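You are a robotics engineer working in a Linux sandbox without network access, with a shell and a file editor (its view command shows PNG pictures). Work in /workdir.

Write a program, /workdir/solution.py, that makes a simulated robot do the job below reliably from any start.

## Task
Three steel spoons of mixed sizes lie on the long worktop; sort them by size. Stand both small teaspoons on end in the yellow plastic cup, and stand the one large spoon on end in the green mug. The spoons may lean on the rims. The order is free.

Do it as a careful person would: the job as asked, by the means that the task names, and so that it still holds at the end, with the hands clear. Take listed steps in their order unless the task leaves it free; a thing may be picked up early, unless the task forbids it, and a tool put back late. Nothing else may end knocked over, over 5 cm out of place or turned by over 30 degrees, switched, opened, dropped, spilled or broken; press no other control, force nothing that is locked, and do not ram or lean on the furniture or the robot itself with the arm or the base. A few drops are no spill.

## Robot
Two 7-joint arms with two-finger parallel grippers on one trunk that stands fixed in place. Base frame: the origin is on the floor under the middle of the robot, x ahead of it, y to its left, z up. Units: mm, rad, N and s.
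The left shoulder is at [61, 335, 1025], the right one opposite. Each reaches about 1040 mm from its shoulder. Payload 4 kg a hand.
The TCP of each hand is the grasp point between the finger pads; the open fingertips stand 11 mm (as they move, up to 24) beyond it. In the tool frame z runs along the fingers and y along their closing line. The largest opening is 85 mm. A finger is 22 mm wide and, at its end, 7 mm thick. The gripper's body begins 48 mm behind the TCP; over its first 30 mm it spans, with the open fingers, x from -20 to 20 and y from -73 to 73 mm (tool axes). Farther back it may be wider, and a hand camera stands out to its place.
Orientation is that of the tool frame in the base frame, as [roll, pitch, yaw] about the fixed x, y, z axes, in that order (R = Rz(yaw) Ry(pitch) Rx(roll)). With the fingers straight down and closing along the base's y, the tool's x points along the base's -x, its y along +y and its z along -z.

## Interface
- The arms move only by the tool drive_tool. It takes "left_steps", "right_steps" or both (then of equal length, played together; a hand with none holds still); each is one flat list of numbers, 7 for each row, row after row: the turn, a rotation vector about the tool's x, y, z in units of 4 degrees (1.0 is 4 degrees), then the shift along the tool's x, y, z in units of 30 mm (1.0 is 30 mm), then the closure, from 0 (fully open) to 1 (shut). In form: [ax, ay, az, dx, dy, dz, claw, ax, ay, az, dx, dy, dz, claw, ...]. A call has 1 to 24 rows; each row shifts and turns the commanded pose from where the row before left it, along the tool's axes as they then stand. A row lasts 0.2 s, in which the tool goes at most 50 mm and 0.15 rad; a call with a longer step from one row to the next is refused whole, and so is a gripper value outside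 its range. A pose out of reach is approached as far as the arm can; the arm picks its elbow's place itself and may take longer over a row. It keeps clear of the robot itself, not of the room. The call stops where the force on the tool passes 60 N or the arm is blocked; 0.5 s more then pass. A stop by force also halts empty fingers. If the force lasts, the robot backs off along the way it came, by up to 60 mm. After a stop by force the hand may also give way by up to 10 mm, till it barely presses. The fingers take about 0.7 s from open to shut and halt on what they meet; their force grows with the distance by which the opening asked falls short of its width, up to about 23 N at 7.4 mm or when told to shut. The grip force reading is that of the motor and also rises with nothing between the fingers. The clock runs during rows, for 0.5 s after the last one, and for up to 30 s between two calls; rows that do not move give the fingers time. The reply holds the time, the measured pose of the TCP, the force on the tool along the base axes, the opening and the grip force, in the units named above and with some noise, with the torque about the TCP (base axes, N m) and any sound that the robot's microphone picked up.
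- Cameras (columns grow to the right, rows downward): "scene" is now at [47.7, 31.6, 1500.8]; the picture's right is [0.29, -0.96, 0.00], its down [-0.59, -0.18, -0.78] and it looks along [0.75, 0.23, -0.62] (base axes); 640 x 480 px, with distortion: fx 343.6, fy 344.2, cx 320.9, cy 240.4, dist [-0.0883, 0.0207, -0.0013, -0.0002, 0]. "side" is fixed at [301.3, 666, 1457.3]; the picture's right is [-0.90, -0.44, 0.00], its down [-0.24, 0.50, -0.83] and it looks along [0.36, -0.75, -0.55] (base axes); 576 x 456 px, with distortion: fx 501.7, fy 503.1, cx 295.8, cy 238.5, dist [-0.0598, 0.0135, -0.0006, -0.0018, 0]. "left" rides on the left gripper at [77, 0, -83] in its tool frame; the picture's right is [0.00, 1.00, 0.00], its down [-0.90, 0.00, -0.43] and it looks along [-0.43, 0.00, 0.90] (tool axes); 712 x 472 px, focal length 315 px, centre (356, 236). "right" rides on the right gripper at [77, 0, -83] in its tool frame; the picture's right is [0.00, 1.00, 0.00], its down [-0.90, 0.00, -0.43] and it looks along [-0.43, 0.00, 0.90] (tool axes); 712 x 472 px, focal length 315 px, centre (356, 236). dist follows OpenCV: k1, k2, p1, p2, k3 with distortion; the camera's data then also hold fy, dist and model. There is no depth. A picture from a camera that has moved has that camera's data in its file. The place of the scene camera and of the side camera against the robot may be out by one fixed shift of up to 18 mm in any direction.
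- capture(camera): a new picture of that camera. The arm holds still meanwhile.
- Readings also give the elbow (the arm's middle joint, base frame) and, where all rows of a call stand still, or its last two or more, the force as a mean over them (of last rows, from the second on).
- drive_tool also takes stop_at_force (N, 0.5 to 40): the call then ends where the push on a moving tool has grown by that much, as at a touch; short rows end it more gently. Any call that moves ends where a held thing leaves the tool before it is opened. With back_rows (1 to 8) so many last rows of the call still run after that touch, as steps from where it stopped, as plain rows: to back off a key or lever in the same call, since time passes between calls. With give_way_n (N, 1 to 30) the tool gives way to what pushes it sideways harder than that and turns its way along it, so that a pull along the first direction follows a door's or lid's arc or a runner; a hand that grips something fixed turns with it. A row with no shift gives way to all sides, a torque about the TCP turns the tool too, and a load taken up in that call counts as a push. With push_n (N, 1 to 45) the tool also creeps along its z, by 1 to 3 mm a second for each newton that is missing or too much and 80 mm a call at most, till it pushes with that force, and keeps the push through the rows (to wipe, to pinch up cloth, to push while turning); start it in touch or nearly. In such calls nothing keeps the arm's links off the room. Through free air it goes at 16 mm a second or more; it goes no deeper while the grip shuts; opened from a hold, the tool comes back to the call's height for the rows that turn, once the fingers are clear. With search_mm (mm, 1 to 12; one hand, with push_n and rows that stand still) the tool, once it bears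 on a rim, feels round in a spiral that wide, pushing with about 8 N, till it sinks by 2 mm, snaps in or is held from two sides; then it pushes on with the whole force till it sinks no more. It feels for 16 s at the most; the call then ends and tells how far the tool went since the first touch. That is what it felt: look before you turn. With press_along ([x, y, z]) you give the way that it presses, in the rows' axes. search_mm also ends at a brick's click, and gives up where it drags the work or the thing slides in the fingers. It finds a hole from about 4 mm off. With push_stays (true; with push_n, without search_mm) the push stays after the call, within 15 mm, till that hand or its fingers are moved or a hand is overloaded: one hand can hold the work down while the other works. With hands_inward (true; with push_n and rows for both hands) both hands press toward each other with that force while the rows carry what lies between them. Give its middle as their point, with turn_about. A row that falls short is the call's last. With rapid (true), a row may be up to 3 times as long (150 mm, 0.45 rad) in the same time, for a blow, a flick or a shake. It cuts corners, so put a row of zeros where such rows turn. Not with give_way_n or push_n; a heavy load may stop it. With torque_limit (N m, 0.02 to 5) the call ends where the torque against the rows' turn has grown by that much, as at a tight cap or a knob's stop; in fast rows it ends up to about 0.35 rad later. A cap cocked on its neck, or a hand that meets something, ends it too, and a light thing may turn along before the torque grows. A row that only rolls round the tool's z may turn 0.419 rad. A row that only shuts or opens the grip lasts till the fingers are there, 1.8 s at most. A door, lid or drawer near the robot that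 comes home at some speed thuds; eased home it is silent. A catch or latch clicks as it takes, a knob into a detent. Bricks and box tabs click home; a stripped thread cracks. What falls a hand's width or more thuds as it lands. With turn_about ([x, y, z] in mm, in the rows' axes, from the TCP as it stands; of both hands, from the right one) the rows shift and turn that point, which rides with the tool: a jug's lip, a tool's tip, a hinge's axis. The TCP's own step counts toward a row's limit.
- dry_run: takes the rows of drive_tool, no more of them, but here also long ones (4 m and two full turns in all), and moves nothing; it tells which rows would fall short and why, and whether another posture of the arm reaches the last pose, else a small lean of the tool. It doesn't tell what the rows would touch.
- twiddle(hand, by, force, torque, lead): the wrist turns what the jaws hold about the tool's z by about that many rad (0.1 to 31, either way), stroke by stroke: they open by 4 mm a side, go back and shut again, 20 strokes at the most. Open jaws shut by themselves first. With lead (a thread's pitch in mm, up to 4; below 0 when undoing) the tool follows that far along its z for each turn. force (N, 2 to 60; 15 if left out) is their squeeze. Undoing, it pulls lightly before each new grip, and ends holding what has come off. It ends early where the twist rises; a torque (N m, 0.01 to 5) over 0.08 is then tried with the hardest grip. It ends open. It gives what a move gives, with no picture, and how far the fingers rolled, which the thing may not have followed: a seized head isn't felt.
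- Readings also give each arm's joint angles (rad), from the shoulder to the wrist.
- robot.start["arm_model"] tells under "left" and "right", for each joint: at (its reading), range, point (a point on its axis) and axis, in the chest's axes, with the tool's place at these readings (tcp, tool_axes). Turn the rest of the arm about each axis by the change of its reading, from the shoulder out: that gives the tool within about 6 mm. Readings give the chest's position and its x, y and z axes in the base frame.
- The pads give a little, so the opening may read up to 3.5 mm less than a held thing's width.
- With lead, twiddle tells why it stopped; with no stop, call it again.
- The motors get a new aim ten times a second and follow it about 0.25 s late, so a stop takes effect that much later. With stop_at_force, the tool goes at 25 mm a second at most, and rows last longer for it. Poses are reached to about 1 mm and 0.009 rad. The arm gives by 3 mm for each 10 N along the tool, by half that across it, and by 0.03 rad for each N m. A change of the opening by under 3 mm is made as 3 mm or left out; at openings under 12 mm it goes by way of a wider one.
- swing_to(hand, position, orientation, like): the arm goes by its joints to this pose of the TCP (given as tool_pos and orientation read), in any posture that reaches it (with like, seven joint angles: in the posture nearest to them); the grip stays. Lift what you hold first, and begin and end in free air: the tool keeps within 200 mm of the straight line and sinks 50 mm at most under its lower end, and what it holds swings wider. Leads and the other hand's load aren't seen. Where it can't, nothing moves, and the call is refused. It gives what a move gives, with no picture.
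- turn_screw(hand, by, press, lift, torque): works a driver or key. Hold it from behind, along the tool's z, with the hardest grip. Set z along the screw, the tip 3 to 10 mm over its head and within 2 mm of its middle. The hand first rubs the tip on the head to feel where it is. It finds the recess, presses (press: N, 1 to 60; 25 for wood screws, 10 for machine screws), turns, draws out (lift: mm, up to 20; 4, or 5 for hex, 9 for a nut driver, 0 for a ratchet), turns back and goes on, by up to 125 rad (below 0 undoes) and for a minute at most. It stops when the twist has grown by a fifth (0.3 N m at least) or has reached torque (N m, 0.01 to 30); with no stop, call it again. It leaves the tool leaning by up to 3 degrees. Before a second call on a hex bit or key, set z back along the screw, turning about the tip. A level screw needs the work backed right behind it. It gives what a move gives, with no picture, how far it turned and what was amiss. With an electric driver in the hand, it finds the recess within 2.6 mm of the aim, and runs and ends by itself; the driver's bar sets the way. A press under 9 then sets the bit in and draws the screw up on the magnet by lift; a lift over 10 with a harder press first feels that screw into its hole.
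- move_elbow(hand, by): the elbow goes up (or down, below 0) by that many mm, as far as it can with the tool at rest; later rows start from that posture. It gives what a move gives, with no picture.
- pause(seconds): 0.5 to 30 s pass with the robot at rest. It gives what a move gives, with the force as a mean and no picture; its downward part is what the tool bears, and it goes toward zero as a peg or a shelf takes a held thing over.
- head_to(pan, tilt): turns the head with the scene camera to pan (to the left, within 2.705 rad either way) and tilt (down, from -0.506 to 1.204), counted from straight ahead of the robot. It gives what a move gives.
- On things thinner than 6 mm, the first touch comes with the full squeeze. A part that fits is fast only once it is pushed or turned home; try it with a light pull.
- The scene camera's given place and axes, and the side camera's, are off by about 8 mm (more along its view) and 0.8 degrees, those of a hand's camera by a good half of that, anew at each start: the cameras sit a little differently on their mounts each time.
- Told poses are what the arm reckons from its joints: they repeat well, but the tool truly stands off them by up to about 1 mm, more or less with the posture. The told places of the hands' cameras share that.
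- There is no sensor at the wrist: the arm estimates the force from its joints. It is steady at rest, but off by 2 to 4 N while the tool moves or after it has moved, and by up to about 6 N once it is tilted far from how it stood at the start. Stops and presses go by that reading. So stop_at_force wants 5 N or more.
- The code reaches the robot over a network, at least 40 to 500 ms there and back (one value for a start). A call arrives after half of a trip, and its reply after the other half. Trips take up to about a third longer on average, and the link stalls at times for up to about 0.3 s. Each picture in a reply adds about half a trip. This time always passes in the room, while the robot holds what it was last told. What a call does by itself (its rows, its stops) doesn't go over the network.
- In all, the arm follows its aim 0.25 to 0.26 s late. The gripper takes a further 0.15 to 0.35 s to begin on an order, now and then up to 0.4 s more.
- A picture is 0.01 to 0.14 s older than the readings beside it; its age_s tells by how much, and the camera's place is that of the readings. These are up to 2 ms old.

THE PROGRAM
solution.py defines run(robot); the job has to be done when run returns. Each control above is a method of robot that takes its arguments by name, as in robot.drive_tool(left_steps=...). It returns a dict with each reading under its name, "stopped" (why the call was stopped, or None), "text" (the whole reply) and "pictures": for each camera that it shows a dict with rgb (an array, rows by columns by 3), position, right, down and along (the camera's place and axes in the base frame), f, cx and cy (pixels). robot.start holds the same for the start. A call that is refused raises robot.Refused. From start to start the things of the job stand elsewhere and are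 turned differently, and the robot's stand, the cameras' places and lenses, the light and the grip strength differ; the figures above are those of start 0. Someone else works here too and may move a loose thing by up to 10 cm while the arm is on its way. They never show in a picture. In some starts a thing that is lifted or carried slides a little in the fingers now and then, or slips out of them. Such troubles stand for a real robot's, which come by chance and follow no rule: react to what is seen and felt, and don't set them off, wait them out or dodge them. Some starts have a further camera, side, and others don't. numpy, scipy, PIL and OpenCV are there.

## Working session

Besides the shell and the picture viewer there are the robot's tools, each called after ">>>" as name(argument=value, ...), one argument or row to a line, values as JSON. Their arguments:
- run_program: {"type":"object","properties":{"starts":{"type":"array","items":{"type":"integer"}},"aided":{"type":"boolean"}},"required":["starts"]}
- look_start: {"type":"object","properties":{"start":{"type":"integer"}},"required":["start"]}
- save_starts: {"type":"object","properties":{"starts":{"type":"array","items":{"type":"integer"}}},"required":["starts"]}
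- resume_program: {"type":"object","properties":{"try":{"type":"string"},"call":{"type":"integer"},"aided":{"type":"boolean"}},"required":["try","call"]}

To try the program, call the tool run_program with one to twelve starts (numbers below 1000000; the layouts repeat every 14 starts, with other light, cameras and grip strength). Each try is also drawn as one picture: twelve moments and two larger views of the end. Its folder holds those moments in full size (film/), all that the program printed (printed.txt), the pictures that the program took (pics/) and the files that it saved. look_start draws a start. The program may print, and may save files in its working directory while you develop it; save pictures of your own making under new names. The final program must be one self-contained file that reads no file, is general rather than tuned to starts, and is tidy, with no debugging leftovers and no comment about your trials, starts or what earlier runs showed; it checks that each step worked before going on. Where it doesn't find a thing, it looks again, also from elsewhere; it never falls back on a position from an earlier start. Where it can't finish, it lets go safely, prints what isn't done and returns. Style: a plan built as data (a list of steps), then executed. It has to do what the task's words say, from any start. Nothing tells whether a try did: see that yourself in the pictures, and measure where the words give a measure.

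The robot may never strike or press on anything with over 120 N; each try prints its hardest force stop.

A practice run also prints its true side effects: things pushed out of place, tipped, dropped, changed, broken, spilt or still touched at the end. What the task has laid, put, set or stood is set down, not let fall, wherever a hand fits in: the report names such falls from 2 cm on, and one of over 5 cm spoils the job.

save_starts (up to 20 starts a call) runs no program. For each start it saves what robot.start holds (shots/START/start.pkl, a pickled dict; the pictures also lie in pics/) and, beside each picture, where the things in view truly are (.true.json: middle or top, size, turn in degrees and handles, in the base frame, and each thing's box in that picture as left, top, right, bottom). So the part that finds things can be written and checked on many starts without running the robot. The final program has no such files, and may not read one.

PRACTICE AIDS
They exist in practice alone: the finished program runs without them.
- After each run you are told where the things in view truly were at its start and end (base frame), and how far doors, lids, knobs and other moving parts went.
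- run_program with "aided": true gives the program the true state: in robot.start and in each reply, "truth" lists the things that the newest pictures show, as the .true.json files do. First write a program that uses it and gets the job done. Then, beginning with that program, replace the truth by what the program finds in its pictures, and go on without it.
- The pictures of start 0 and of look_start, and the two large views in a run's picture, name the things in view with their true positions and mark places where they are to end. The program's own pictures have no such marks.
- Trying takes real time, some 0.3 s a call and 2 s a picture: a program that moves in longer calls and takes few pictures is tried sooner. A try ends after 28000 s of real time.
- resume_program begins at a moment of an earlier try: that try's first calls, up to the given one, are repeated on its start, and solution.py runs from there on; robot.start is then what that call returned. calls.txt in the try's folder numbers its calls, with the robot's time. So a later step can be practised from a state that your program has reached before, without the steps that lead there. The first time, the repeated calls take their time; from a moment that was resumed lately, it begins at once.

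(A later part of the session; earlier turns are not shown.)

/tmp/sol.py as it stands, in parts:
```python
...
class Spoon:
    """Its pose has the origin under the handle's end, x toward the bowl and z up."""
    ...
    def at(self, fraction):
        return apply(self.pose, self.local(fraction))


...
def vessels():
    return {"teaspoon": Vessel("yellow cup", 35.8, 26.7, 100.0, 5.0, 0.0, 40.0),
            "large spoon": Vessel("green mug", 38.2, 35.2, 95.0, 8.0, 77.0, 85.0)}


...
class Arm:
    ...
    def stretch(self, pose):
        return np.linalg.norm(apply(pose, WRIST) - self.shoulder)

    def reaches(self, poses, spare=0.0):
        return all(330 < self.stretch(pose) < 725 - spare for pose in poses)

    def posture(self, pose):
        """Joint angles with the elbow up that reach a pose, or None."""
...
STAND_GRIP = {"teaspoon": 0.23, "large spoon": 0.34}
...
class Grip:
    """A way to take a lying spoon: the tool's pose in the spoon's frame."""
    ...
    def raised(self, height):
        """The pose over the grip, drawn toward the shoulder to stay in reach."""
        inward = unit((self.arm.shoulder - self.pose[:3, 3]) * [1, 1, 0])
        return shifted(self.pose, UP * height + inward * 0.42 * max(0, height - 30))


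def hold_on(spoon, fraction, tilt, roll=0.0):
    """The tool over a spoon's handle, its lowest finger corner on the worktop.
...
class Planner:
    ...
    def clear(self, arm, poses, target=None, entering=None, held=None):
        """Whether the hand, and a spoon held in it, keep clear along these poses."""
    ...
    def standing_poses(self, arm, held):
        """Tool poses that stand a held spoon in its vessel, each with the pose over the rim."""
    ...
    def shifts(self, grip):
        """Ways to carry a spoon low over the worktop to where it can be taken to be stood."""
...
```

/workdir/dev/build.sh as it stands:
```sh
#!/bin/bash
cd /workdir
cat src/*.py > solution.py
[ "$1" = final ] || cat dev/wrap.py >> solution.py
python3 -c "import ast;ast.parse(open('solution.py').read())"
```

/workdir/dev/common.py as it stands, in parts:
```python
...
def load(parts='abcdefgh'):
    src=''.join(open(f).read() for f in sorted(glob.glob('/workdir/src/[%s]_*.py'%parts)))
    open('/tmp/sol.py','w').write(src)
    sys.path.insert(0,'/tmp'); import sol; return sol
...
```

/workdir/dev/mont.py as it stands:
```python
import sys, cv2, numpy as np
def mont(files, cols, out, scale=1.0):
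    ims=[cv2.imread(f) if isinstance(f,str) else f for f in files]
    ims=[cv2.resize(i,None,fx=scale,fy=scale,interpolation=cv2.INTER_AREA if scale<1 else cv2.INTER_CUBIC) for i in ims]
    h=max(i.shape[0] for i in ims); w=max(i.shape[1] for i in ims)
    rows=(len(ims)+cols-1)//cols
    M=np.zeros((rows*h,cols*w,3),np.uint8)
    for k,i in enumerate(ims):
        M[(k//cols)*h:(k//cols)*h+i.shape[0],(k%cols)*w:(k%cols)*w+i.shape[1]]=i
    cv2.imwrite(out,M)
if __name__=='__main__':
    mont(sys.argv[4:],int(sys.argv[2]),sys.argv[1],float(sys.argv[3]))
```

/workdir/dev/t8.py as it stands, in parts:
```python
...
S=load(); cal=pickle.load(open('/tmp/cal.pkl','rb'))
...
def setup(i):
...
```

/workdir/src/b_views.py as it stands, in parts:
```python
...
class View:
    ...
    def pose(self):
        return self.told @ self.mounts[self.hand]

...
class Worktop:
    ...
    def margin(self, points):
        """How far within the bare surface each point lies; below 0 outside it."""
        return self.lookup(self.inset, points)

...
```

```bash
cd /workdir; cat src/e_planner.py src/f_job.py; cat dev/wrap.py dev/common.py dev/t8.py
```

```text
# ---------------------------------------------------------------- planning

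PICK_OPENING = 24.0
# Where the fingers' rear corner meets the handle, as a fraction of the spoon's length.
STAND_GRIP = {"teaspoon": 0.23, "large spoon": 0.34}
SHIFT_GRIP = 0.5


@dataclass
class Grip:
    """A way to take a lying spoon: the tool's pose in the spoon's frame."""
    arm: Arm
    spoon: Spoon
    hold: np.ndarray

    @property
    def pose(self):
        return self.spoon.pose @ self.hold

    def raised(self, height):
        """The pose over the grip, drawn toward the shoulder to stay in reach."""
        inward = unit((self.arm.shoulder - self.pose[:3, 3]) * [1, 1, 0])
        return shifted(self.pose, UP * height + inward * 0.42 * max(0, height - 30))


def hold_on(spoon, fraction, tilt, roll=0.0):
    """The tool over a spoon's handle, its lowest finger corner on the worktop.

    A tilt above 0 points the fingers toward the bowl; the camera is always on top.
    """
    hold = rigid(turn=(roll, 0, 0)) @ tool_pose((0, 0, 0), 0 if tilt >= 0 else np.pi, abs(tilt))
    corner = apply(hold, (-FINGER_HALF_WIDTH, 0, FINGERTIP))
    lift = abs(np.sin(roll)) * (PICK_OPENING / 2 + 7)
    return shifted(hold, [fraction * spoon.length, 0, lift] - corner)


class Planner:
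    """Chooses grips and ways that are in reach and keep clear of everything known."""

    def __init__(self, arms, worktop, vessels, lying):
        self.arms, self.worktop, self.vessels, self.lying = arms, worktop, vessels, lying

    def clear(self, arm, poses, target=None, entering=None, held=None):
        """Whether the hand, and a spoon held in it, keep clear along these poses."""
        balls = np.array([apply(pose, HAND_BALLS[:, :3]) for pose in poses])
        body, radii = np.s_[FINGER_BALLS:], HAND_BALLS[:, 3]
        gaps = [balls[:, body, 2] - self.worktop.height - radii[body],
                self.worktop.gap(balls[:, body]) - radii[body]]
        gaps += [vessel.gap(balls) - radii for vessel in self.vessels.values() if vessel is not entering]
        if entering:
            gaps.append(entering.gap(balls[:, body]) - radii[body] + entering.stick_out * bool(entering.holds))
        for other in self.arms.values():
            if other is not arm:
                parked = apply(parking(other.hand), HAND_BALLS[:, :3])
                gaps.append(np.linalg.norm(balls[:, :, None] - parked, axis=-1) - radii[:, None] - radii - 20)
        others = [apply(spoon.pose, spoon.length * OUTLINE[::3])
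                  for spoon in self.lying if spoon is not target]
        gaps += [cdist(outline, balls.reshape(-1, 3)) - np.tile(radii, len(poses)) + 4 for outline in others]
        if held is not None:
            spoon = np.vstack([apply(pose @ held.pose, held.length * OUTLINE[::4]) for pose in poses])
            gaps += [vessel.gap(spoon) for vessel in self.vessels.values() if vessel is not entering]
            gaps += [cdist(outline, spoon) + 4 for outline in others]
        return min(gap.min() for gap in gaps) > 6

    def workable(self, grip, target, spare=0.0):
        approach = [grip.raised(height) for height in (0, 30, 70, 120, 210)]
        return (grip.arm.reaches(approach, spare) and self.clear(grip.arm, approach, target)
                and grip.arm.posture(approach[-1]) is not None)

    def standing_poses(self, arm, held):
        """Tool poses that stand a held spoon in its vessel, each with the pose over the rim."""
        vessel = self.vessels[held.kind]
        x, y, _ = vessel.foot - arm.shoulder
        crowded = bool(vessel.holds)
        for turn in rad([0, 15, -15, 30, -30, 45, -45, 60, -60]):
            azimuth = np.arctan2(y, x) + turn
            if any(abs(wrap(azimuth - leaning)) > rad(110) for leaning in vessel.holds):
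                continue
            tip = vessel.foot + UP * (vessel.floor + 5 + 4 * crowded) - heading(azimuth) * (9 + 3 * crowded)
            upright = rigid(tip, UP * (azimuth + np.pi)) @ rigid(turn=(0, rad(90 - 14), 0))
            standing = upright @ rigid(-held.local(1.0)) @ np.linalg.inv(held.pose)
            over = shifted(standing, UP * (vessel.height + 8) + heading(azimuth) * 4)
            if (arm.reaches([standing, over])
                    and self.clear(arm, [standing, over], entering=vessel, target=held)):
                yield azimuth, over, standing

    def stand_grips(self, spoon, target, tilts=(20, 15, 26, 32, 10), spare=0.0):
        """Grips from which a spoon can be stood in its vessel, the best first."""
        for tilt in rad(tilts):
            hold = hold_on(spoon, STAND_GRIP[spoon.kind], tilt)
            held = Spoon(spoon.kind, np.linalg.inv(hold))
            for arm in sorted(self.arms.values(), key=lambda arm: arm.stretch(spoon.pose @ hold)):
                grip = Grip(arm, spoon, hold)
                if self.workable(grip, target, spare) and any(self.standing_poses(arm, held)):
                    yield grip

    def carries(self, arm, start, held, target):
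        """Ways for a lifted spoon to just before its vessel, turning upright over the worktop."""
        vessel = self.vessels[held.kind]
        inward = unit((arm.shoulder - start[:3, 3]) * [1, 1, 0])
        for rise, back, extra in ((30, 0, 10), (90, 0, 10), (110, 30, 50), (170, 60, 90)):
            raised = shifted(start, UP * rise + inward * back)
            for azimuth, over, _ in self.standing_poses(arm, held):
                before = shifted(over, UP * (extra + 30 * bool(vessel.holds)) - heading(azimuth) * 45)
                for long_way in (False, True):
                    turn = glide(raised, before, long_way=long_way)
                    way = glide(start, raised) + turn
                    tips = np.array([apply(pose, held.at(1.0)) for pose in turn])
                    if (len(turn) < 50 and arm.reaches(way) and self.clear(arm, way, target, held=held)
                            and tips[:, 2].min() > self.worktop.height + 25):
                        yield way

    def shift_grips(self, spoon):
        """Grips by the middle of the handle, for a spoon that has to be laid anew first."""
        leans = sorted(itertools.product(range(-45, 46, 9), (0, 8, -8, 16, -16, 24, -24)),
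                       key=lambda lean: abs(lean[0]) + 3 * abs(lean[1]))
        for tilt, roll in rad(leans):
            hold = hold_on(spoon, SHIFT_GRIP + 0.1 * (tilt < 0), tilt, roll)
            for arm in self.arms.values():
                if self.workable(Grip(arm, spoon, hold), spoon, spare=6):
                    yield Grip(arm, spoon, hold)

    def shifts(self, grip):
        """Ways to carry a spoon low over the worktop to where it can be taken to be stood."""
        spoon = grip.spoon
        middle = spoon.at(0.5)
        moves = sorted(itertools.product(range(-150, 91, 30), range(-240, 241, 40), range(-160, 161, 16)),
                       key=lambda move: np.hypot(*move[:2]) + 1.2 * abs(move[2]))
        for dx, dy, turn in moves:
            def moved(part):
                return (rigid(middle + part * np.array([dx, dy, 0]), UP * rad(turn) * part)
                        @ rigid(-middle) @ spoon.pose)
            laid = Grip(grip.arm, Spoon(spoon.kind, moved(1.0)), grip.hold)
            if not (grip.arm.reaches([laid.pose, laid.raised(120)], 6) and self.free_place(laid.spoon, spoon)
                    and any(self.stand_grips(laid.spoon, spoon, tilts=(20,), spare=20))):
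                continue
            way = [shifted(moved(part) @ grip.hold, UP * 30) for part in np.linspace(0, 1, 13)]
            held = Spoon(spoon.kind, np.linalg.inv(grip.hold))
            if (grip.arm.reaches(way) and self.clear(grip.arm, way, spoon, held=held)
                    and self.clear(grip.arm, [laid.raised(height) for height in (0, 60, 120, 210)], spoon)):
                yield way, laid

    def free_place(self, laid, target):
        line = laid.at(np.linspace(0, 1, 8))
        return (self.worktop.margin(line).min() > 40
                and all(vessel.gap(line).min() > 40 for vessel in self.vessels.values())
                and all(cdist(line, other.at(np.linspace(0, 1, 12))).min() > 50
                        for other in self.lying if other is not target))


# ---------------------------------------------------------------- the job

# Poses of the left hand (x, y, z, azimuth, tilt); the right hand's are their mirror images.
PARKING = (560, 370, 1080, -20, 55)
SURVEY = [(660, 400, 1060, 25, 26), (690, 290, 1050, -10, 20), (660, 160, 1060, -50, 28),
          (740, 50, 1060, 5, 38), PARKING]
WORK_AREA = (500, -750), (1100, 750)


def station(hand, x, y, z, azimuth, tilt):
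    return tool_pose((x, y * SIDE[hand], z), rad(azimuth) * SIDE[hand], rad(tilt))


def parking(hand):
    return station(hand, *PARKING)


class Job:
    """What is known of the room, and the steps that the plan is made of."""

    def __init__(self, robot):
        readings, self.mounts = dict(robot.start), {hand: np.eye(4) for hand in SIDE}
        self.arms = {hand: Arm(robot, hand, readings, self.mounts) for hand in SIDE}
        self.vessels, self.lying = vessels(), []
        self.worktop = self.planner = self.held = None

    def travel(self, arm, pose):
        joints = arm.posture(pose)
        if joints is None:
            raise Trouble("a pose is out of reach")
        arm.swing(pose, joints)

    def park(self, *arms):
        for arm in arms or self.arms.values():
            if np.abs(arm.pose - parking(arm.hand)).max() > 5:
                self.travel(arm, parking(arm.hand))

    def survey(self):
        self.park()
        views = []
        for arm in self.arms.values():
            for spot in SURVEY:
                self.travel(arm, station(arm.hand, *spot))
                views.append(arm.look())
        if self.worktop is None:
            self.worktop = Worktop(views, calibrate(views, self.mounts))
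            self.planner = Planner(self.arms, self.worktop, self.vessels, self.lying)
        for vessel in self.vessels.values():
            vessel.foot = vessel.locate(views, self.worktop.height)
            if vessel.handle_reach:
                vessel.find_handle(views)
        self.lying[:] = [spoon for spoon in find_spoons([view.read(self.worktop) for view in views], self.worktop, *WORK_AREA)
                         if spoon.score > 0.63]
        print("SURVEY", [(s.kind, s.at(0.5).round(), round(s.score, 2)) for s in self.lying])

    def aim(self, grip, height):
        """Go over the spoon and look whether it still lies as expected."""
        grip.arm.move(grip.raised(height))
        view = grip.arm.look().read(self.worktop)
        seen = fit_spoon([view], grip.spoon, (6, 5, 0, 0, 0, 0.06))
        print("AIM", height, round(seen.score, 2), (seen.at(0.5) - grip.spoon.at(0.5)).round(1))
        if seen.score < 0.55:
            raise Trouble("the spoon is no longer where it was")
        grip.spoon.pose = seen.pose

    def approach(self, grip):
        self.park(*(arm for arm in self.arms.values() if arm is not grip.arm))
        self.travel(grip.arm, grip.raised(210))
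        grip.arm.grip(PICK_OPENING)

    def take(self, grip):
        arm = grip.arm
        arm.move(grip.raised(5), step=5)
        left = arm.feel(shifted(grip.pose, -3 * UP), 1.0, 6)
        if left > 6:
            raise Trouble("a finger met something above the worktop")
        arm.grip(0)
        print("TAKE", round(left, 1), arm.width)
        if arm.width < 1:
            raise Trouble("the fingers closed on nothing")
        self.held = Spoon(grip.spoon.kind, np.linalg.inv(arm.pose) @ grip.spoon.pose)
        self.held.pose[1, 3] = 0
        arm.move(shifted(arm.pose, UP * 30), step=10)
        self.check_hold(arm)

    def check_hold(self, arm):
        view = arm.look().read(self.worktop)
        expected = Spoon(self.held.kind, arm.pose @ self.held.pose)
        seen = fit_spoon([view], expected, (8, 2, 4, 0, 0.15, 0.03), about=0.35, on_worktop=False)
        change = np.linalg.inv(expected.pose) @ seen.pose
        print("HOLD", arm.width, round(seen.score, 2), (seen.at(0.35) - expected.at(0.35)) @ expected.pose[:3, :3], np.degrees(turn_between(np.eye(4), change)))
        if arm.width < 1:
            raise Trouble("the spoon slipped out")

    def carry(self, grip):
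        arm = grip.arm
        for n, way in enumerate(itertools.islice(self.planner.carries(arm, arm.pose, self.held, grip.spoon), 20)):
            if arm.can_follow(way):
                print("CARRY", n, len(way))
                arm.follow(way)
                return self.check_hold(arm)
        raise Trouble("no way to the vessel was found")

    def lower(self, grip):
        arm, vessel = grip.arm, self.vessels[grip.spoon.kind]
        other = [a for a in self.arms.values() if a is not arm][0]
        foot = vessel.locate([other.look()], self.worktop.height)
        print("VESSEL", None if foot is None else (foot - vessel.foot).round(1))
        azimuth, over, standing = min(self.planner.standing_poses(arm, self.held),
                                      key=lambda option: np.linalg.norm(turn_between(arm.pose, option[1])))
        arm.move(over, step=12)
        arm.look()
        arm.move(shifted(standing, UP * 40), step=12)
        left = arm.feel(standing, 4, 7)
        print("LOWER", round(left, 1), np.degrees(azimuth).round(), arm.joints)
        other.look()
        arm.grip(20)
        self.held = None
        self.lying[:] = [spoon for spoon in self.lying if spoon is not grip.spoon]
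        vessel.holds.append(azimuth)
        back = arm.pose @ rigid((0, 0, -70))
        arm.move(back, step=12)
        arm.move(shifted(back, UP * (self.worktop.height + 270 - back[2, 3]) - heading(azimuth) * 20))
        other.look()
        for tilt in (40, 55, 70):
            top = tool_pose(vessel.foot + UP * 250 - heading(azimuth) * 70, azimuth, rad(tilt))
            if arm.reaches([top]):
                self.travel(arm, top)
                arm.look()
                break

    def shift(self, grip):
        arm = grip.arm
        for n, (way, laid) in enumerate(itertools.islice(self.planner.shifts(grip), 20)):
            if arm.can_follow(way):
                break
        else:
            raise Trouble("no place to lay the spoon was found")
        print("SHIFT", n, grip.spoon.at(0.5).round(), laid.spoon.at(0.5).round(), np.degrees(turn_between(grip.spoon.pose, laid.spoon.pose))[2].round())
        arm.move(*way)
        self.check_hold(arm)
        arm.move(laid.raised(8), step=10)
        left = arm.feel(shifted(laid.pose, -1 * UP), 1.5, 6)
        arm.grip(PICK_OPENING)
        self.held = None
        grip.spoon.pose = laid.spoon.pose
        self.aim(laid, 70)
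        arm.move(laid.raised(210))

    def handling(self, kind):
        spoons = [spoon for spoon in self.lying if spoon.kind == kind]
        for spoon in spoons:
            for grip in self.planner.stand_grips(spoon, spoon):
                return grip, [self.carry, self.lower]
        for spoon in spoons:
            for grip in itertools.islice(self.planner.shift_grips(spoon), 8):
                if any(self.planner.shifts(grip)):
                    return grip, [self.shift]
        raise Trouble("no grip")

    def stand(self, kind):
        before = len(self.vessels[kind].holds)
        for _ in range(6):
            grip, steps = self.handling(kind)
            print("PLAN", kind, grip.arm.hand, grip.spoon.at(0.5).round(), [s.__name__ for s in steps], np.degrees(np.arcsin(grip.hold[:2, 2])).round())
            try:
                self.approach(grip)
                self.aim(grip, 70)
                self.aim(grip, 18)
                self.take(grip)
                for step in steps:
                    step(grip)
            except Trouble as trouble:
                print("TROUBLE", trouble, grip.arm.width)
                grip.arm.look()
                grip.arm.grip(PICK_OPENING)
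                self.held = None
                p = grip.arm.pose
                grip.arm.move(shifted(p, UP * max(0, self.worktop.height + 240 - p[2, 3]) + unit((grip.arm.shoulder - p[:3, 3]) * [1, 1, 0]) * 80))
                self.survey()
            if len(self.vessels[kind].holds) > before:
                return


def run(robot):
    job = Job(robot)
    job.survey()
    for kind in ("teaspoon", "teaspoon", "large spoon"):
        job.stand(kind)
    job.park()


_run = run
def run(robot):
    import pickle, sys, time, traceback
    np.set_printoptions(precision=1, suppress=True, linewidth=200)
    log = []
    class Spy:
        Refused = robot.Refused
        start = robot.start
        def __getattr__(self, name):
            def call(**kw):
                f = sys._getframe(1); stack = []; job = None
                while f:
                    if f.f_code.co_qualname.startswith('Job.'):
                        stack.append(f.f_code.co_name); job = f.f_locals.get('self', job)
                    f = f.f_back
                r = getattr(robot, name)(**kw)
                extra = {}
                if job is not None and name == 'capture':
                    extra = dict(mounts={k: v.copy() for k, v in job.mounts.items()}, height=job.worktop and job.worktop.height,
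                                 held=job.held and (job.held.kind, job.held.pose.copy()), lying=[(s.kind, s.pose.copy()) for s in job.lying],
                                 feet={k: v.foot for k, v in job.vessels.items()}, holds={k: list(v.holds) for k, v in job.vessels.items()},
                                 poses={h: a.pose for h, a in job.arms.items()}, widths={h: a.width for h, a in job.arms.items()})
                log.append(dict(name=name, kw=kw, reply=r, stack=stack, **extra))
                return r
            return call
    try:
        _run(Spy())
    finally:
        pickle.dump(log, open('log.pkl', 'wb'))
        print('\n' + '.' * 1500)
import pickle,glob,sys,json,time
import numpy as np, cv2
sys.path.insert(0,'/workdir/dev')
from mont import mont
def load(parts='abcdefgh'):
    src=''.join(open(f).read() for f in sorted(glob.glob('/workdir/src/[%s]_*.py'%parts)))
    open('/tmp/sol.py','w').write(src)
    sys.path.insert(0,'/tmp'); import sol; return sol
def survey(S,i):
    log=pickle.load(open(glob.glob(f'/workdir/runs/00[56]_start{i}/log.pkl')[0],'rb'))
    mounts={h:np.eye(4) for h in S.SIDE}
    views=[S.View(h,r['pictures'][h],mounts) for _,h,r,_ in log]
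    truth={}
    for _,h,r,_ in log:
        for t in r['truth']: truth[tuple(t['centre'])]=t
    return views,mounts,list(truth.values())
np.set_printoptions(precision=2,suppress=True,linewidth=200)
from common import *
import itertools
S=load(); cal=pickle.load(open('/tmp/cal.pkl','rb'))
class R: pass
def setup(i):
    r=R(); r.start=pickle.load(open(f'shots/{i}/start.pkl','rb'))
    job=S.Job(r)
    views,mounts,truth=survey(S,i); z,m=cal[i]; mounts.update(m)
    job.worktop=S.Worktop(views,z); job.planner=S.Planner(job.arms,job.worktop,job.vessels,job.lying)
    for v in job.vessels.values():
        v.foot=v.locate(views,z)
        if v.handle_reach: v.find_handle(views)
    for t in truth:
        if 'spoon' in t['name']:
            k='teaspoon' if t['size'][0]<150 else 'large spoon'
            job.lying.append(S.Spoon(k,S.rigid([*t['centre'][:2],z],S.UP*np.radians(t['yaw']))@S.rigid((-S.LENGTH[k]/2,0,0))))
    return job
if __name__=='__main__':
  for i in range(14):
    job=setup(i); o=f'{i} {job.worktop.span.round()}'
    for kind in ('teaspoon','teaspoon','large spoon'):
        for _ in range(3):
            t=time.time()
            try: g,steps=job.handling(kind)
            except S.Trouble as e: o+=' NOGRIP'; break
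            o+=f' | {kind[:3]} {g.arm.hand[0]} {np.degrees(np.arcsin(g.hold[:2,2])).round().astype(int)}'
            if steps[0].__name__=='shift':
                way,laid=next(job.planner.shifts(g)); o+=f' shift {(laid.spoon.at(.5)-g.spoon.at(.5))[:2].round().astype(int)} {np.degrees(S.turn_between(g.spoon.pose,laid.spoon.pose))[2]:.0f} {time.time()-t:.0f}s'; g.spoon.pose=laid.spoon.pose
            else:
                held=S.Spoon(kind,np.linalg.inv(g.hold)); ways=list(itertools.islice(job.planner.carries(g.arm,g.raised(30),held,g.spoon),5))
                az=next(job.planner.standing_poses(g.arm,held))[0]
                o+=f' ways {len(ways)}'; job.lying[:]=[s for s in job.lying if s is not g.spoon]; job.vessels[kind].holds.append(az); break
    print(o)
```

```bash
cd /workdir; dev/build.sh; ls /tmp/cal.pkl; cat > dev/t9.py <<'E'
from t8 import *
job=setup(11)
P=job.planner
print([(v.name,v.foot) for v in job.vessels.values()],[(s.kind,s.at(.5),np.degrees(np.arctan2(s.pose[1,0],s.pose[0,0]))) for s in job.lying])
for s in job.lying:
  if s.kind=='teaspoon':
    for tilt in (20,15,26,32,10):
        hold=S.hold_on(s,S.STAND_GRIP[s.kind],np.radians(tilt)); held=S.Spoon(s.kind,np.linalg.inv(hold))
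        for arm in job.arms.values():
            g=S.Grip(arm,s,hold); ap=[g.raised(h) for h in (0,30,70,120,210)]
            print(s.at(.5),tilt,arm.hand,arm.reaches(ap),P.clear(arm,ap,s),arm.posture(ap[-1]) is not None,[round(np.degrees(a[0])) for a in P.standing_poses(arm,held)])
E
python3 dev/t9.py
```

```text
/tmp/cal.pkl
[('yellow cup', array([819.51,  33.55, 789.96])), ('green mug', array([ 881.51, -232.31,  789.96]))] [('teaspoon', array([695.  , 146.  , 800.22]), np.float64(156.0)), ('large spoon', array([696.  , -51.  , 803.81]), np.float64(93.0)), ('teaspoon', array([ 699.  , -345.  ,  800.22]), np.float64(-162.0))]
[695.   146.   800.22] 20 left False True False [-22, -7, -37, 8, -52, 23, -67]
[695.   146.   800.22] 20 right False True False [26, 41, 11, 56, -4, 71, -19]
[695.   146.   800.22] 15 left False True False [-22, -7, -37, 8, -52, 23, -67]
[695.   146.   800.22] 15 right False True False [26, 41, 11, 56, -4, 71, -19]
[695.   146.   800.22] 26 left False False False [-22, -7, -37, 8, -52, 23, -67]
[695.   146.   800.22] 26 right False False False [26, 41, 11, 56, -4, 71, -19]
[695.   146.   800.22] 32 left False False False [-22, -7, -37, 8, -52, 23, -67]
[695.   146.   800.22] 32 right False False False [26, 41, 11, 56, -4]
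[695.   146.   800.22] 10 left False True False [-22, -7, -37, 8, -52, 23, -67]
[695.   146.   800.22] 10 right False True False [26, 41, 11, 56, -4, 71, -19]
[ 699.   -345.    800.22] 20 left False False False [-22, -7, -37, 8, -52, 23, -67]
[ 699.   -345.    800.22] 20 right False False False [26, 41, 11, 56, -4, 71, -19]
[ 699.   -345.    800.22] 15 left False False False [-22, -7, -37, 8, -52, 23, -67]
[ 699.   -345.    800.22] 15 right False False False [26, 41, 11, 56, -4, 71, -19]
[ 699.   -345.    800.22] 26 left False False False [-22, -7, -37, 8, -52, 23, -67]
[ 699.   -345.    800.22] 26 right False False False [26, 41, 11, 56, -4, 71, -19]
[ 699.   -345.    800.22] 32 left False False False [-22, -7, -37, 8, -52, 23, -67]
[ 699.   -345.    800.22] 32 right False False False [26, 41, 11, 56, -4]
[ 699.   -345.    800.22] 10 left False False False [-22, -7, -37, 8, -52, 23, -67]
[ 699.   -345.    800.22] 10 right False False True [26, 41, 11, 56, -4, 71, -19]
```

>>> run_program(
  starts=[0,1],
  aided=true,
)

```text
start 0: the program ran to its end; ended at 284 s after 143 calls; force stops 0; side effects: none; picture: runs/007_start0/film.png
truly, at the start (base frame, mm): teaspoon middle [731.0, 241.0, 797.0], turned -124.0 degrees; plastic cup middle [834.0, 88.0, 840.0], turned -143.0 degrees; spoon middle [720.0, 20.0, 799.0], turned -90.0 degrees; mug middle [949.0, -107.0, 837.0], turned -82.0 degrees; teaspoon middle [650.0, -63.0, 797.0], turned -99.0 degrees
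truly, at the end (base frame, mm): teaspoon middle [844.0, 85.0, 857.0], turned 163.0 degrees; plastic cup middle [834.0, 88.0, 840.0], turned -143.0 degrees; spoon middle [971.0, -81.0, 872.0], turned -162.0 degrees; mug middle [948.0, -107.0, 837.0], turned -82.0 degrees; teaspoon middle [850.0, 83.0, 859.0], turned 163.0 degrees
truly, parts that move: filter cupboard door turns from 0 (shut) to 88 (open) degrees: 0 at the start, 0 to 0 on the way, 0 at the end; top drawer slides from 0 (shut) to 400 (open) mm: 0 at the start, 0 to 0 on the way, 0 at the end; kitchen scale tare button slides from 0 (shut) to 2 (open) mm: -0 at the start, -0 to -0 on the way, -0 at the end; middle drawer slides from 0 (shut) to 400 (open) mm: 0 at the start, 0 to 0 on the way, 0 at the end
0.9] [ 0.  -0.   0.3]
AIM 70 1.07 [ 4.6 -2.3  0. ]
PLAN teaspoon left [731. 244. 800.] ['carry', 'lower'] [20. -0.]
AIM 70 1.32 [-0.  -1.2  0. ]
AIM 18 1.35 [ 0.4 -0.   0. ]
TAKE 3.1 8.4
HOLD 8.4 0.56 [ 0.7 -0.2 -5.1] [ 0.  -3.6 -0.7]
CARRY 0 25
HOLD 8.4 0.49 [ 0.6 -1.4 -0.7] [-0.   1.4  0.4]
VESSEL [-0.4  0.1  0. ]
LOWER 0.6 -18.0 [ 0.4  0.9  0.1  1.5  0.5 -0.2  2.6]
PLAN large spoon right [719.  21. 804.] ['shift'] [-18.   0.]
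AIM 70 1.04 [-1.1 -1.3  0. ]
AIM 18 1.28 [-0.3 -0.4  0. ]
TAKE 2.7 6.8
HOLD 6.8 0.23 [ 5.2 -1.4 -0.7] [ 0.   9.3 -0.3]
SHIFT 0 [718.  20. 804.] [ 688. -100.  804.] 16.0
HOLD 6.8 0.2 [-6.7 -1.4 -6.3] [-0.  -5.3  0.6]
AIM 70 1.02 [-0.2 -0.8  0. ]
PLAN large spoon right [ 688. -100.  804.] ['carry', 'lower'] [20. -0.]
AIM 70 1.14 [0.4 0.6 0. ]
AIM 18 1.13 [-0.   0.1  0. ]
TAKE 2.6 9.5
HOLD 9.5 0.69 [ 0.6 -0.6 -0.4] [ 0.  -0.7  0.1]
CARRY 0 23
HOLD 9.5 0.68 [0.9 0.3 1.3] [-0.   0.   0.1]
VESSEL [ 1.7 -3.1  0. ]
LOWER 0.7 16.0 [ 0.3  1.1  0.2  0.8 -0.5  0.2 -2.7]

............................................................................................................................................................................................................................................................................................................................................................................................................................................................................................................................................................................................................................................................................................................................................................................................................................................................................................................................................................................................................................................................................................................................................................................................................................................................................................................................................................................................................................................................................................................................................................

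start 1: the program ran to its end; ended at 363 s after 174 calls; force stops 0; side effects: none; picture: runs/007_start1/film.png
truly, at the start (base frame, mm): teaspoon middle [703.0, 197.0, 797.0], turned 150.0 degrees; plastic cup middle [842.0, 53.0, 840.0], turned -167.0 degrees; spoon middle [752.0, -24.0, 799.0], turned -98.0 degrees; mug middle [902.0, -170.0, 837.0], turned -142.0 degrees; teaspoon middle [691.0, -363.0, 797.0], turned 42.0 degrees
truly, at the end (base frame, mm): teaspoon middle [858.0, 45.0, 859.0], turned 163.0 degrees; plastic cup middle [842.0, 53.0, 840.0], turned -168.0 degrees; spoon middle [942.0, -152.0, 873.0], turned -167.0 degrees; mug middle [902.0, -170.0, 837.0], turned -142.0 degrees; teaspoon middle [861.0, 61.0, 861.0], turned -150.0 degrees
truly, parts that move: top drawer slides from 0 (shut) to 400 (open) mm: 0 at the start, 0 to 0 on the way, 0 at the end; corner cupboard door turns from 0 (shut) to 80 (open) degrees: 0 at the start, 0 to 0 on the way, 0 at the end; kettle switch turns from 0 (shut) to 14 (open) degrees: 0 at the start, 0 to 0 on the way, 0 at the end; kitchen scale tare button slides from 0 (shut) to 2 (open) mm: -0 at the start, -0 to -0 on the way, -0 at the end; middle drawer slides from 0 (shut) to 400 (open) mm: 0 at the start, 0 to 0 on the way, 0 at the end; filter cupboard door turns from 0 (shut) to 88 (open) degrees: 0 at the start, 0 to 0 on the way, 0 at the end; kettle lid turns from 0 (shut) to 82 (open) degrees: -0 at the start, -0 to -0 on the way, -0 at the end
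1.9  4.7] [-0.   5.7  1.8]
AIM 70 0.86 [1.9 0.9 0. ]
PLAN teaspoon left [703. 197. 801.] ['carry', 'lower'] [20. -0.]
AIM 70 1.0 [1.1 1.6 0. ]
AIM 18 1.09 [-0.4 -0.4  0. ]
TAKE 2.1 8.1
HOLD 8.1 0.6 [ 0.7 -2.6 -2.4] [ 0.  -1.   2.1]
CARRY 0 21
HOLD 8.1 0.5 [-1.6 -1.4 -2.3] [-0.   0.7  1.2]
VESSEL [-0.1  1.7  0. ]
LOWER 0.2 -20.0 [ 0.3  0.9 -0.1  1.4 -0.5 -0.1 -2.6]
PLAN large spoon right [751. -24. 805.] ['shift'] [-18.   0.]
AIM 70 1.0 [-0.6 -1.3  0. ]
AIM 18 1.24 [ 0.2 -1.2  0. ]
TAKE 2.2 6.7
HOLD 6.7 0.32 [-6.5 -0.5 -4.7] [ 0.1 10.3  1. ]
SHIFT 0 [751. -27. 805.] [ 691. -147.  805.] 16.0
HOLD 6.7 0.25 [-10.3  -0.6  -6.2] [-0.1 12.7  1.3]
AIM 70 1.0 [1.1 0.  0. ]
PLAN large spoon right [ 691. -147.  805.] ['carry', 'lower'] [20. -0.]
AIM 70 1.2 [-0.8  2.4  0. ]
AIM 18 1.04 [ 0.6 -1.1  0. ]
TAKE 2.3 9.6
HOLD 9.6 0.68 [-0.8 -0.4 -1.1] [ 0.  -0.1  0.4]
CARRY 0 23
HOLD 9.6 0.52 [-0.3 -0.2 -2.2] [ 0.  -1.   0.3]
VESSEL [ 0.4 -1.4  0. ]
LOWER 0.8 12.0 [ 0.2  1.   0.1  1.1 -0.6  0.1 -2.6]

.........................................................................................................................................................................................................................................................................................................................................................................................................................................................................................................................................................................................................................................................................................................................................................................................................................................................................................................................................................................................................................................................................................................................................................................................................................................................................................................................................................................................................................................................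...................................................................................................
```

View /workdir/runs/007_start0/film.png

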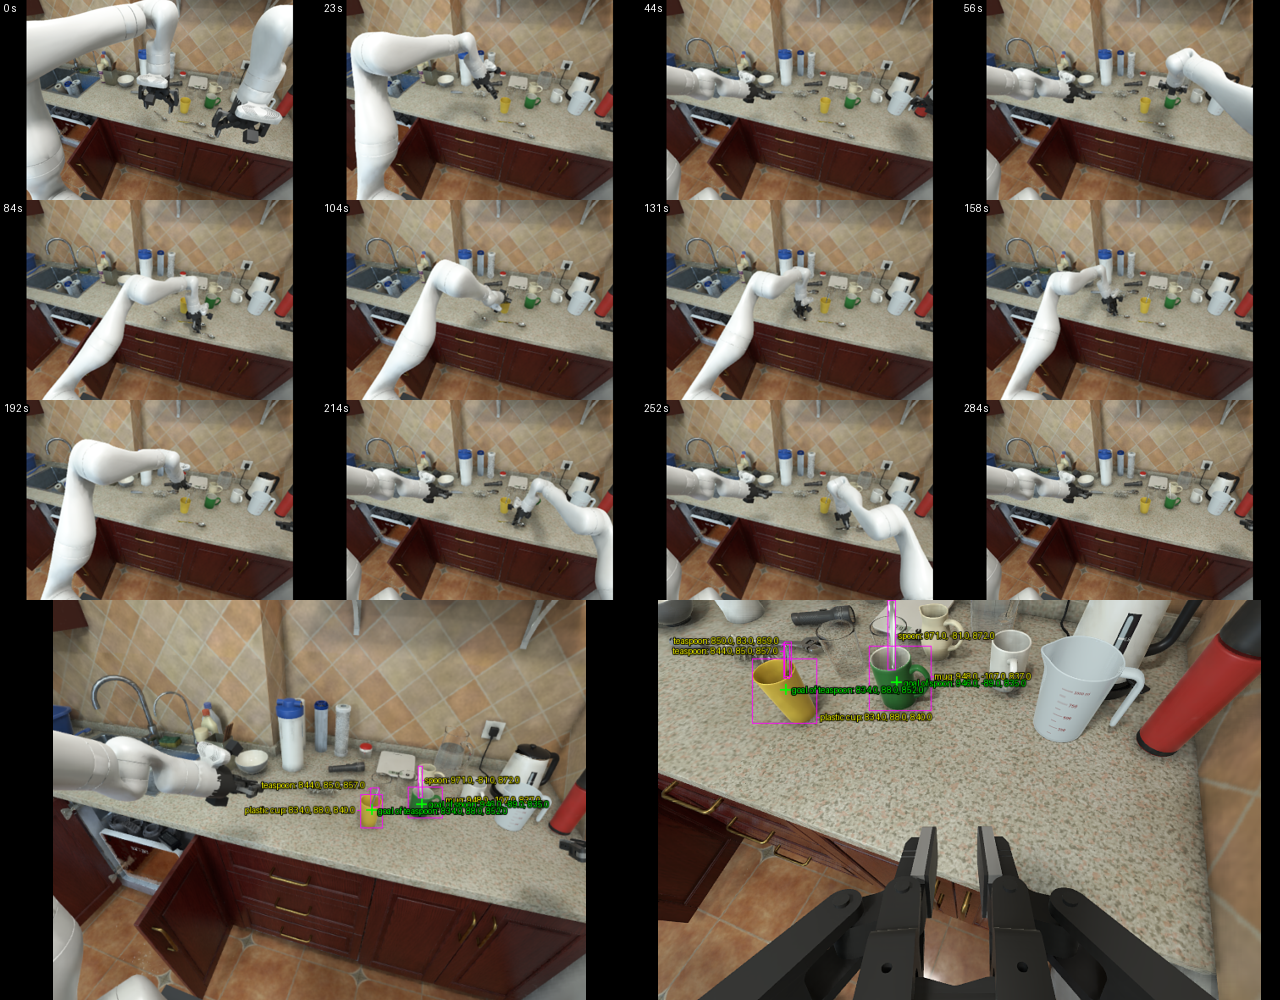

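```bash
cd /workdir; for s in 0 1; do cut -c1-200 runs/007_start$s/printed.txt | grep -v '^\.\.\.'; done; ls runs/007_start0 runs/007_start0/film; ls runs/007_start0/pics | wc -l; du -sh runs
```

```text
SURVEY [('large spoon', array([719.,  21., 804.]), np.float64(1.03)), ('teaspoon', array([730., 242., 800.]), np.float64(1.0)), ('teaspoon', array([650., -62., 800.]), np.float64(0.89))]
PLAN teaspoon left [650. -62. 800.] ['carry', 'lower'] [20. -0.]
AIM 70 1.28 [-0.4  1.2  0. ]
AIM 18 1.21 [ 0.3 -0.8  0. ]
TAKE 3.0 8.4
HOLD 8.4 0.7 [-1.   0.8 -1. ] [-0.  -2.1 -0.3]
CARRY 0 24
HOLD 8.4 0.49 [-0.6  1.6 -1.3] [-0.  -3.1 -1.2]
VESSEL [-0.3  0.7 -0. ]
LOWER 1.4 -18.0 [ 0.4  0.9  0.1  1.4  0.5 -0.2  2.6]
PLAN teaspoon left [730. 242. 800.] ['shift'] [ 0. -0.]
AIM 70 0.96 [0.7 0.4 0. ]
AIM 18 0.84 [0.5 1.7 0. ]
TAKE 3.1 6.1
HOLD 6.1 0.37 [-0.  -1.   1.5] [-0.   1.7  0.8]
SHIFT 0 [731. 244. 800.] [731. 244. 800.] 32.0
HOLD 6.1 0.34 [ 0.6 -0.   0.9] [ 0.  -0.   0.3]
AIM 70 1.07 [ 4.6 -2.3  0. ]
PLAN teaspoon left [731. 244. 800.] ['carry', 'lower'] [20. -0.]
AIM 70 1.32 [-0.  -1.2  0. ]
AIM 18 1.35 [ 0.4 -0.   0. ]
TAKE 3.1 8.4
HOLD 8.4 0.56 [ 0.7 -0.2 -5.1] [ 0.  -3.6 -0.7]
CARRY 0 25
HOLD 8.4 0.49 [ 0.6 -1.4 -0.7] [-0.   1.4  0.4]
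VESSEL [-0.4  0.1  0. ]
LOWER 0.6 -18.0 [ 0.4  0.9  0.1  1.5  0.5 -0.2  2.6]
PLAN large spoon right [719.  21. 804.] ['shift'] [-18.   0.]
AIM 70 1.04 [-1.1 -1.3  0. ]
AIM 18 1.28 [-0.3 -0.4  0. ]
TAKE 2.7 6.8
HOLD 6.8 0.23 [ 5.2 -1.4 -0.7] [ 0.   9.3 -0.3]
SHIFT 0 [718.  20. 804.] [ 688. -100.  804.] 16.0
HOLD 6.8 0.2 [-6.7 -1.4 -6.3] [-0.  -5.3  0.6]
AIM 70 1.02 [-0.2 -0.8  0. ]
PLAN large spoon right [ 688. -100.  804.] ['carry', 'lower'] [20. -0.]
AIM 70 1.14 [0.4 0.6 0. ]
AIM 18 1.13 [-0.   0.1  0. ]
TAKE 2.6 9.5
HOLD 9.5 0.69 [ 0.6 -0.6 -0.4] [ 0.  -0.7  0.1]
CARRY 0 23
HOLD 9.5 0.68 [0.9 0.3 1.3] [-0.   0.   0.1]
VESSEL [ 1.7 -3.1  0. ]
LOWER 0.7 16.0 [ 0.3  1.1  0.2  0.8 -0.5  0.2 -2.7]

SURVEY [('large spoon', array([751., -25., 805.]), np.float64(0.94)), ('teaspoon', array([ 690., -363.,  801.]), np.float64(0.89)), ('teaspoon', array([703., 197., 801.]), np.float64(0.79))]
PLAN teaspoon right [ 690. -363.  801.] ['carry', 'lower'] [20. -0.]
AIM 70 1.13 [-0.1 -0.6  0. ]
AIM 18 0.14 [-3.  -6.8  0. ]
TROUBLE the spoon is no longer where it was 24.1
SURVEY [('large spoon', array([751., -24., 805.]), np.float64(0.93)), ('teaspoon', array([ 720., -451.,  801.]), np.float64(0.83)), ('teaspoon', array([702., 197., 801.]), np.float64(0.8))]
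PLAN teaspoon right [ 720. -451.  801.] ['carry', 'lower'] [20. -0.]
AIM 70 1.14 [ 1.  -0.4  0. ]
AIM 18 1.25 [ 0.2 -0.3  0. ]
TAKE 2.1 8.4
HOLD 8.4 0.6 [-2.2 -0.  -1.5] [-0.  -0.7  0.3]
CARRY 0 32
HOLD 8.4 0.59 [-0.6  1.2  0.1] [ 0.   0.9 -1.7]
VESSEL [-0.2  1.4  0. ]
LOWER 0.4 26.0 [ 0.4  1.  -0.   1.2  0.7  0.   2.4]
PLAN teaspoon left [702. 197. 801.] ['shift'] [ 0. -0.]
AIM 70 1.08 [-0.6  0.8  0. ]
AIM 18 1.21 [ 0.7 -0.4  0. ]
TAKE 2.4 5.5
HOLD 5.5 0.42 [-0.6 -0.4 -1.4] [ 0.   0.7 -0. ]
SHIFT 0 [703. 197. 801.] [703. 197. 801.] -64.0
HOLD 5.5 0.37 [-0.6 -1.9  4.7] [-0.   5.7  1.8]
AIM 70 0.86 [1.9 0.9 0. ]
PLAN teaspoon left [703. 197. 801.] ['carry', 'lower'] [20. -0.]
AIM 70 1.0 [1.1 1.6 0. ]
AIM 18 1.09 [-0.4 -0.4  0. ]
TAKE 2.1 8.1
HOLD 8.1 0.6 [ 0.7 -2.6 -2.4] [ 0.  -1.   2.1]
CARRY 0 21
HOLD 8.1 0.5 [-1.6 -1.4 -2.3] [-0.   0.7  1.2]
VESSEL [-0.1  1.7  0. ]
LOWER 0.2 -20.0 [ 0.3  0.9 -0.1  1.4 -0.5 -0.1 -2.6]
PLAN large spoon right [751. -24. 805.] ['shift'] [-18.   0.]
AIM 70 1.0 [-0.6 -1.3  0. ]
AIM 18 1.24 [ 0.2 -1.2  0. ]
TAKE 2.2 6.7
HOLD 6.7 0.32 [-6.5 -0.5 -4.7] [ 0.1 10.3  1. ]
SHIFT 0 [751. -27. 805.] [ 691. -147.  805.] 16.0
HOLD 6.7 0.25 [-10.3  -0.6  -6.2] [-0.1 12.7  1.3]
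AIM 70 1.0 [1.1 0.  0. ]
PLAN large spoon right [ 691. -147.  805.] ['carry', 'lower'] [20. -0.]
AIM 70 1.2 [-0.8  2.4  0. ]
AIM 18 1.04 [ 0.6 -1.1  0. ]
TAKE 2.3 9.6
HOLD 9.6 0.68 [-0.8 -0.4 -1.1] [ 0.  -0.1  0.4]
CARRY 0 23
HOLD 9.6 0.52 [-0.3 -0.2 -2.2] [ 0.  -1.   0.3]
VESSEL [ 0.4 -1.4  0. ]
LOWER 0.8 12.0 [ 0.2  1.   0.1  1.1 -0.6  0.1 -2.6]

runs/007_start0:
calls.txt
film
film.png
log.pkl
pics
printed.txt
solution.py

runs/007_start0/film:
00_0s.png
01_23s.png
02_44s.png
03_56s.png
04_84s.png
05_104s.png
06_131s.png
07_158s.png
08_192s.png
09_214s.png
10_252s.png
11_284s.png
102
547M	runs
```

```bash
cd /workdir; df -h . | tail -1; cat dev/mont.py; cat > dev/show.py <<'E'
import sys,pickle,numpy as np,cv2
# show.py run out cols scale filter [indices]
run,out,cols,scale,flt=sys.argv[1:6]; cols=int(cols); scale=float(scale)
log=pickle.load(open(f'/workdir/runs/{run}/log.pkl','rb'))
caps=[(i,e) for i,e in enumerate(log) if e['name']=='capture' and (flt=='all' or any(f in e['stack'] for f in flt.split(',')))]
if len(sys.argv)>6:
    a,b=map(int,sys.argv[6].split(':')); caps=[(i,e) for i,e in caps if a<=i<b]
ims=[]
for i,e in caps:
    h=e['kw']['camera']; im=np.asarray(e['reply']['pictures'][h]['rgb'],np.uint8)[...,::-1].copy()
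    im=cv2.resize(im,None,fx=scale,fy=scale,interpolation=cv2.INTER_AREA)
    cv2.putText(im,f"{i} {h} {e['stack'][0]}",(3,14),0,0.5,(0,0,255),1); ims.append(im)
while len(ims)%cols: ims.append(0*ims[0])
cv2.imwrite(f'/workdir/v/{out}.png',np.vstack([np.hstack(ims[k:k+cols]) for k in range(0,len(ims),cols)]))
print(len(caps))
E
python3 dev/show.py 007_start1 a 5 0.55 lower
```

```text
/dev/vda        252G  2.0G   80G   3% /
import sys, cv2, numpy as np
def mont(files, cols, out, scale=1.0):
    ims=[cv2.imread(f) if isinstance(f,str) else f for f in files]
    ims=[cv2.resize(i,None,fx=scale,fy=scale,interpolation=cv2.INTER_AREA if scale<1 else cv2.INTER_CUBIC) for i in ims]
    h=max(i.shape[0] for i in ims); w=max(i.shape[1] for i in ims)
    rows=(len(ims)+cols-1)//cols
    M=np.zeros((rows*h,cols*w,3),np.uint8)
    for k,i in enumerate(ims):
        M[(k//cols)*h:(k//cols)*h+i.shape[0],(k%cols)*w:(k%cols)*w+i.shape[1]]=i
    cv2.imwrite(out,M)
if __name__=='__main__':
    mont(sys.argv[4:],int(sys.argv[2]),sys.argv[1],float(sys.argv[3]))
15
```

View /workdir/v/a.png

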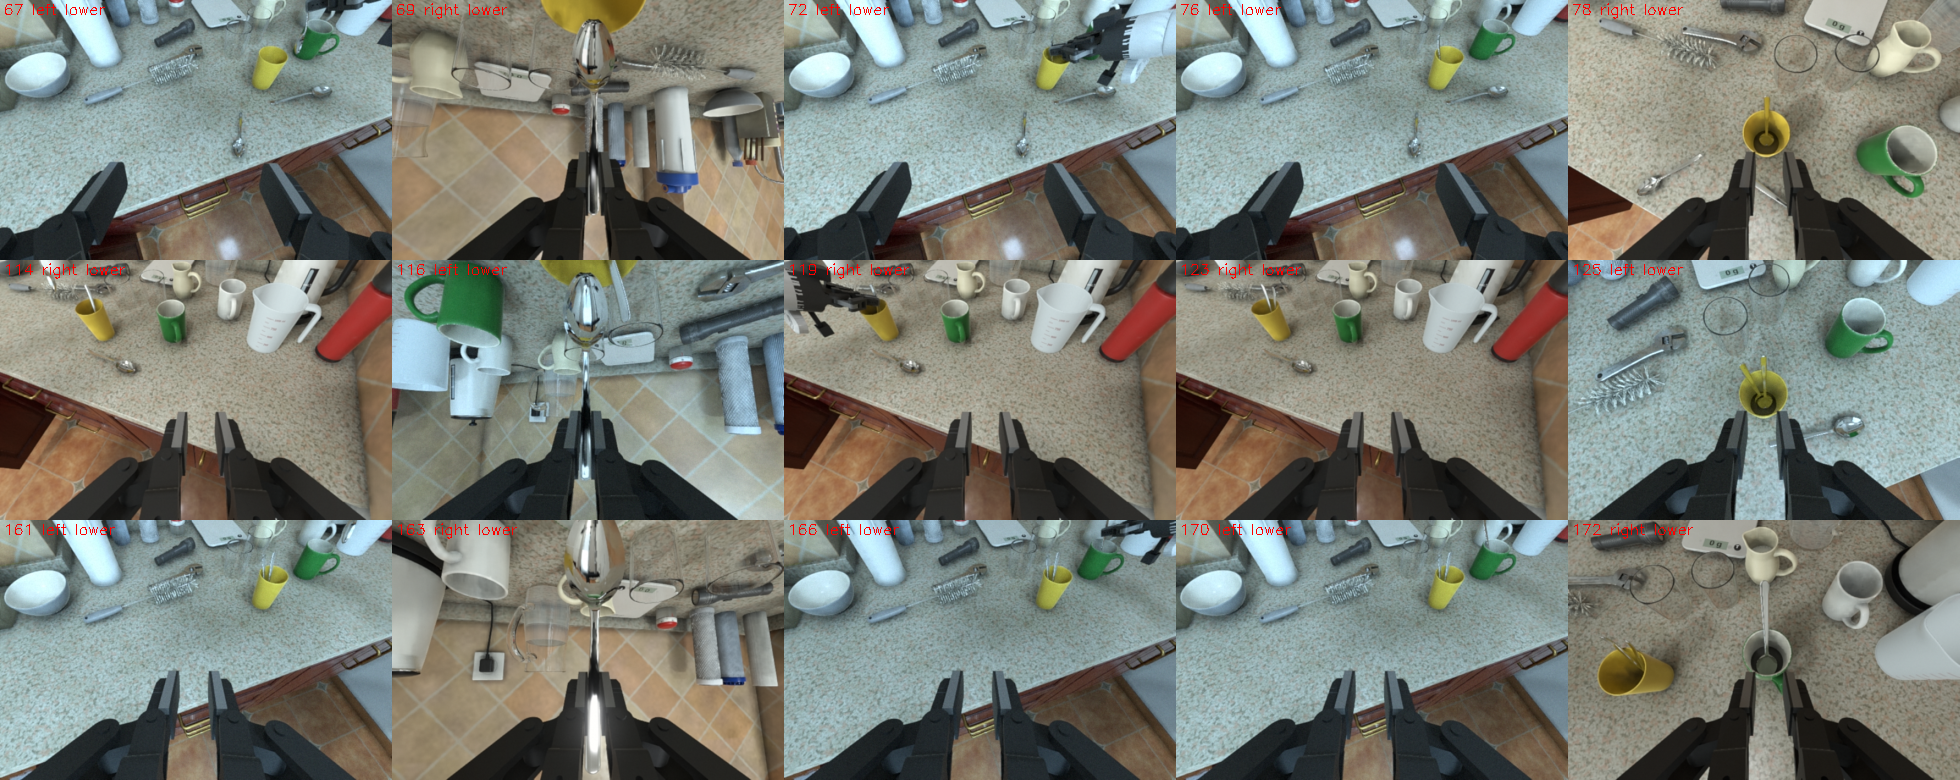

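```bash
cd /workdir; cat > dev/t9.py <<'E'
from t8 import *
job=setup(11)
P=job.planner
s=job.lying[2]
print(job.worktop.span)
for tilt,roll in [(0,0),(-9,0),(-18,0),(-27,0),(-36,0),(18,0),(-18,8),(-18,-8)]:
    hold=S.hold_on(s,.5+.1*(tilt<0),np.radians(tilt),np.radians(roll))
    arm=job.arms['right']; g=S.Grip(arm,s,hold); ap=[g.raised(h) for h in (0,30,70,120,210)]
    print(tilt,roll,arm.reaches(ap,6),[round(arm.stretch(a)) for a in ap],P.clear(arm,ap,s),arm.posture(ap[-1]) is not None, any(P.shifts(g)))
print(job.worktop.margin(s.at(np.linspace(0,1,5))))
import matplotlib; 
E
python3 dev/t9.py; python3 - <<'E'
import sys; sys.path.insert(0,'/workdir/dev')
from t8 import *
job=setup(11)
w=job.worktop
im=np.dstack([np.clip(w.inset*2+128,0,255),np.clip(w.elbow_room*2,0,255),0*w.inset]).astype(np.uint8)[::-1,::-1]
cv2.imwrite('/workdir/v/a.png',im)
E
```

```text
[-730.  716.]
0 0 True [633, 638, 631, 627, 630] False True False
-9 0 True [591, 597, 590, 587, 593] False True False
-18 0 True [542, 548, 542, 539, 547] False True False
-27 0 True [495, 500, 493, 490, 500] False True False
-36 0 True [452, 455, 447, 443, 451] False True False
18 0 False [729, 733, 724, 716, 712] False False False
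-18 8 True [527, 532, 526, 524, 534] False True False
-18 -8 True [561, 566, 560, 556, 563] False True False
[ 50.17  15.2  -14.   -18.93 -16.02]Traceback (most recent call last):
  File "/workdir/dev/t9.py", line 11, in <module>
    import matplotlib;
    ^^^^^^^^^^^^^^^^^
ModuleNotFoundError: No module named 'matplotlib'
```

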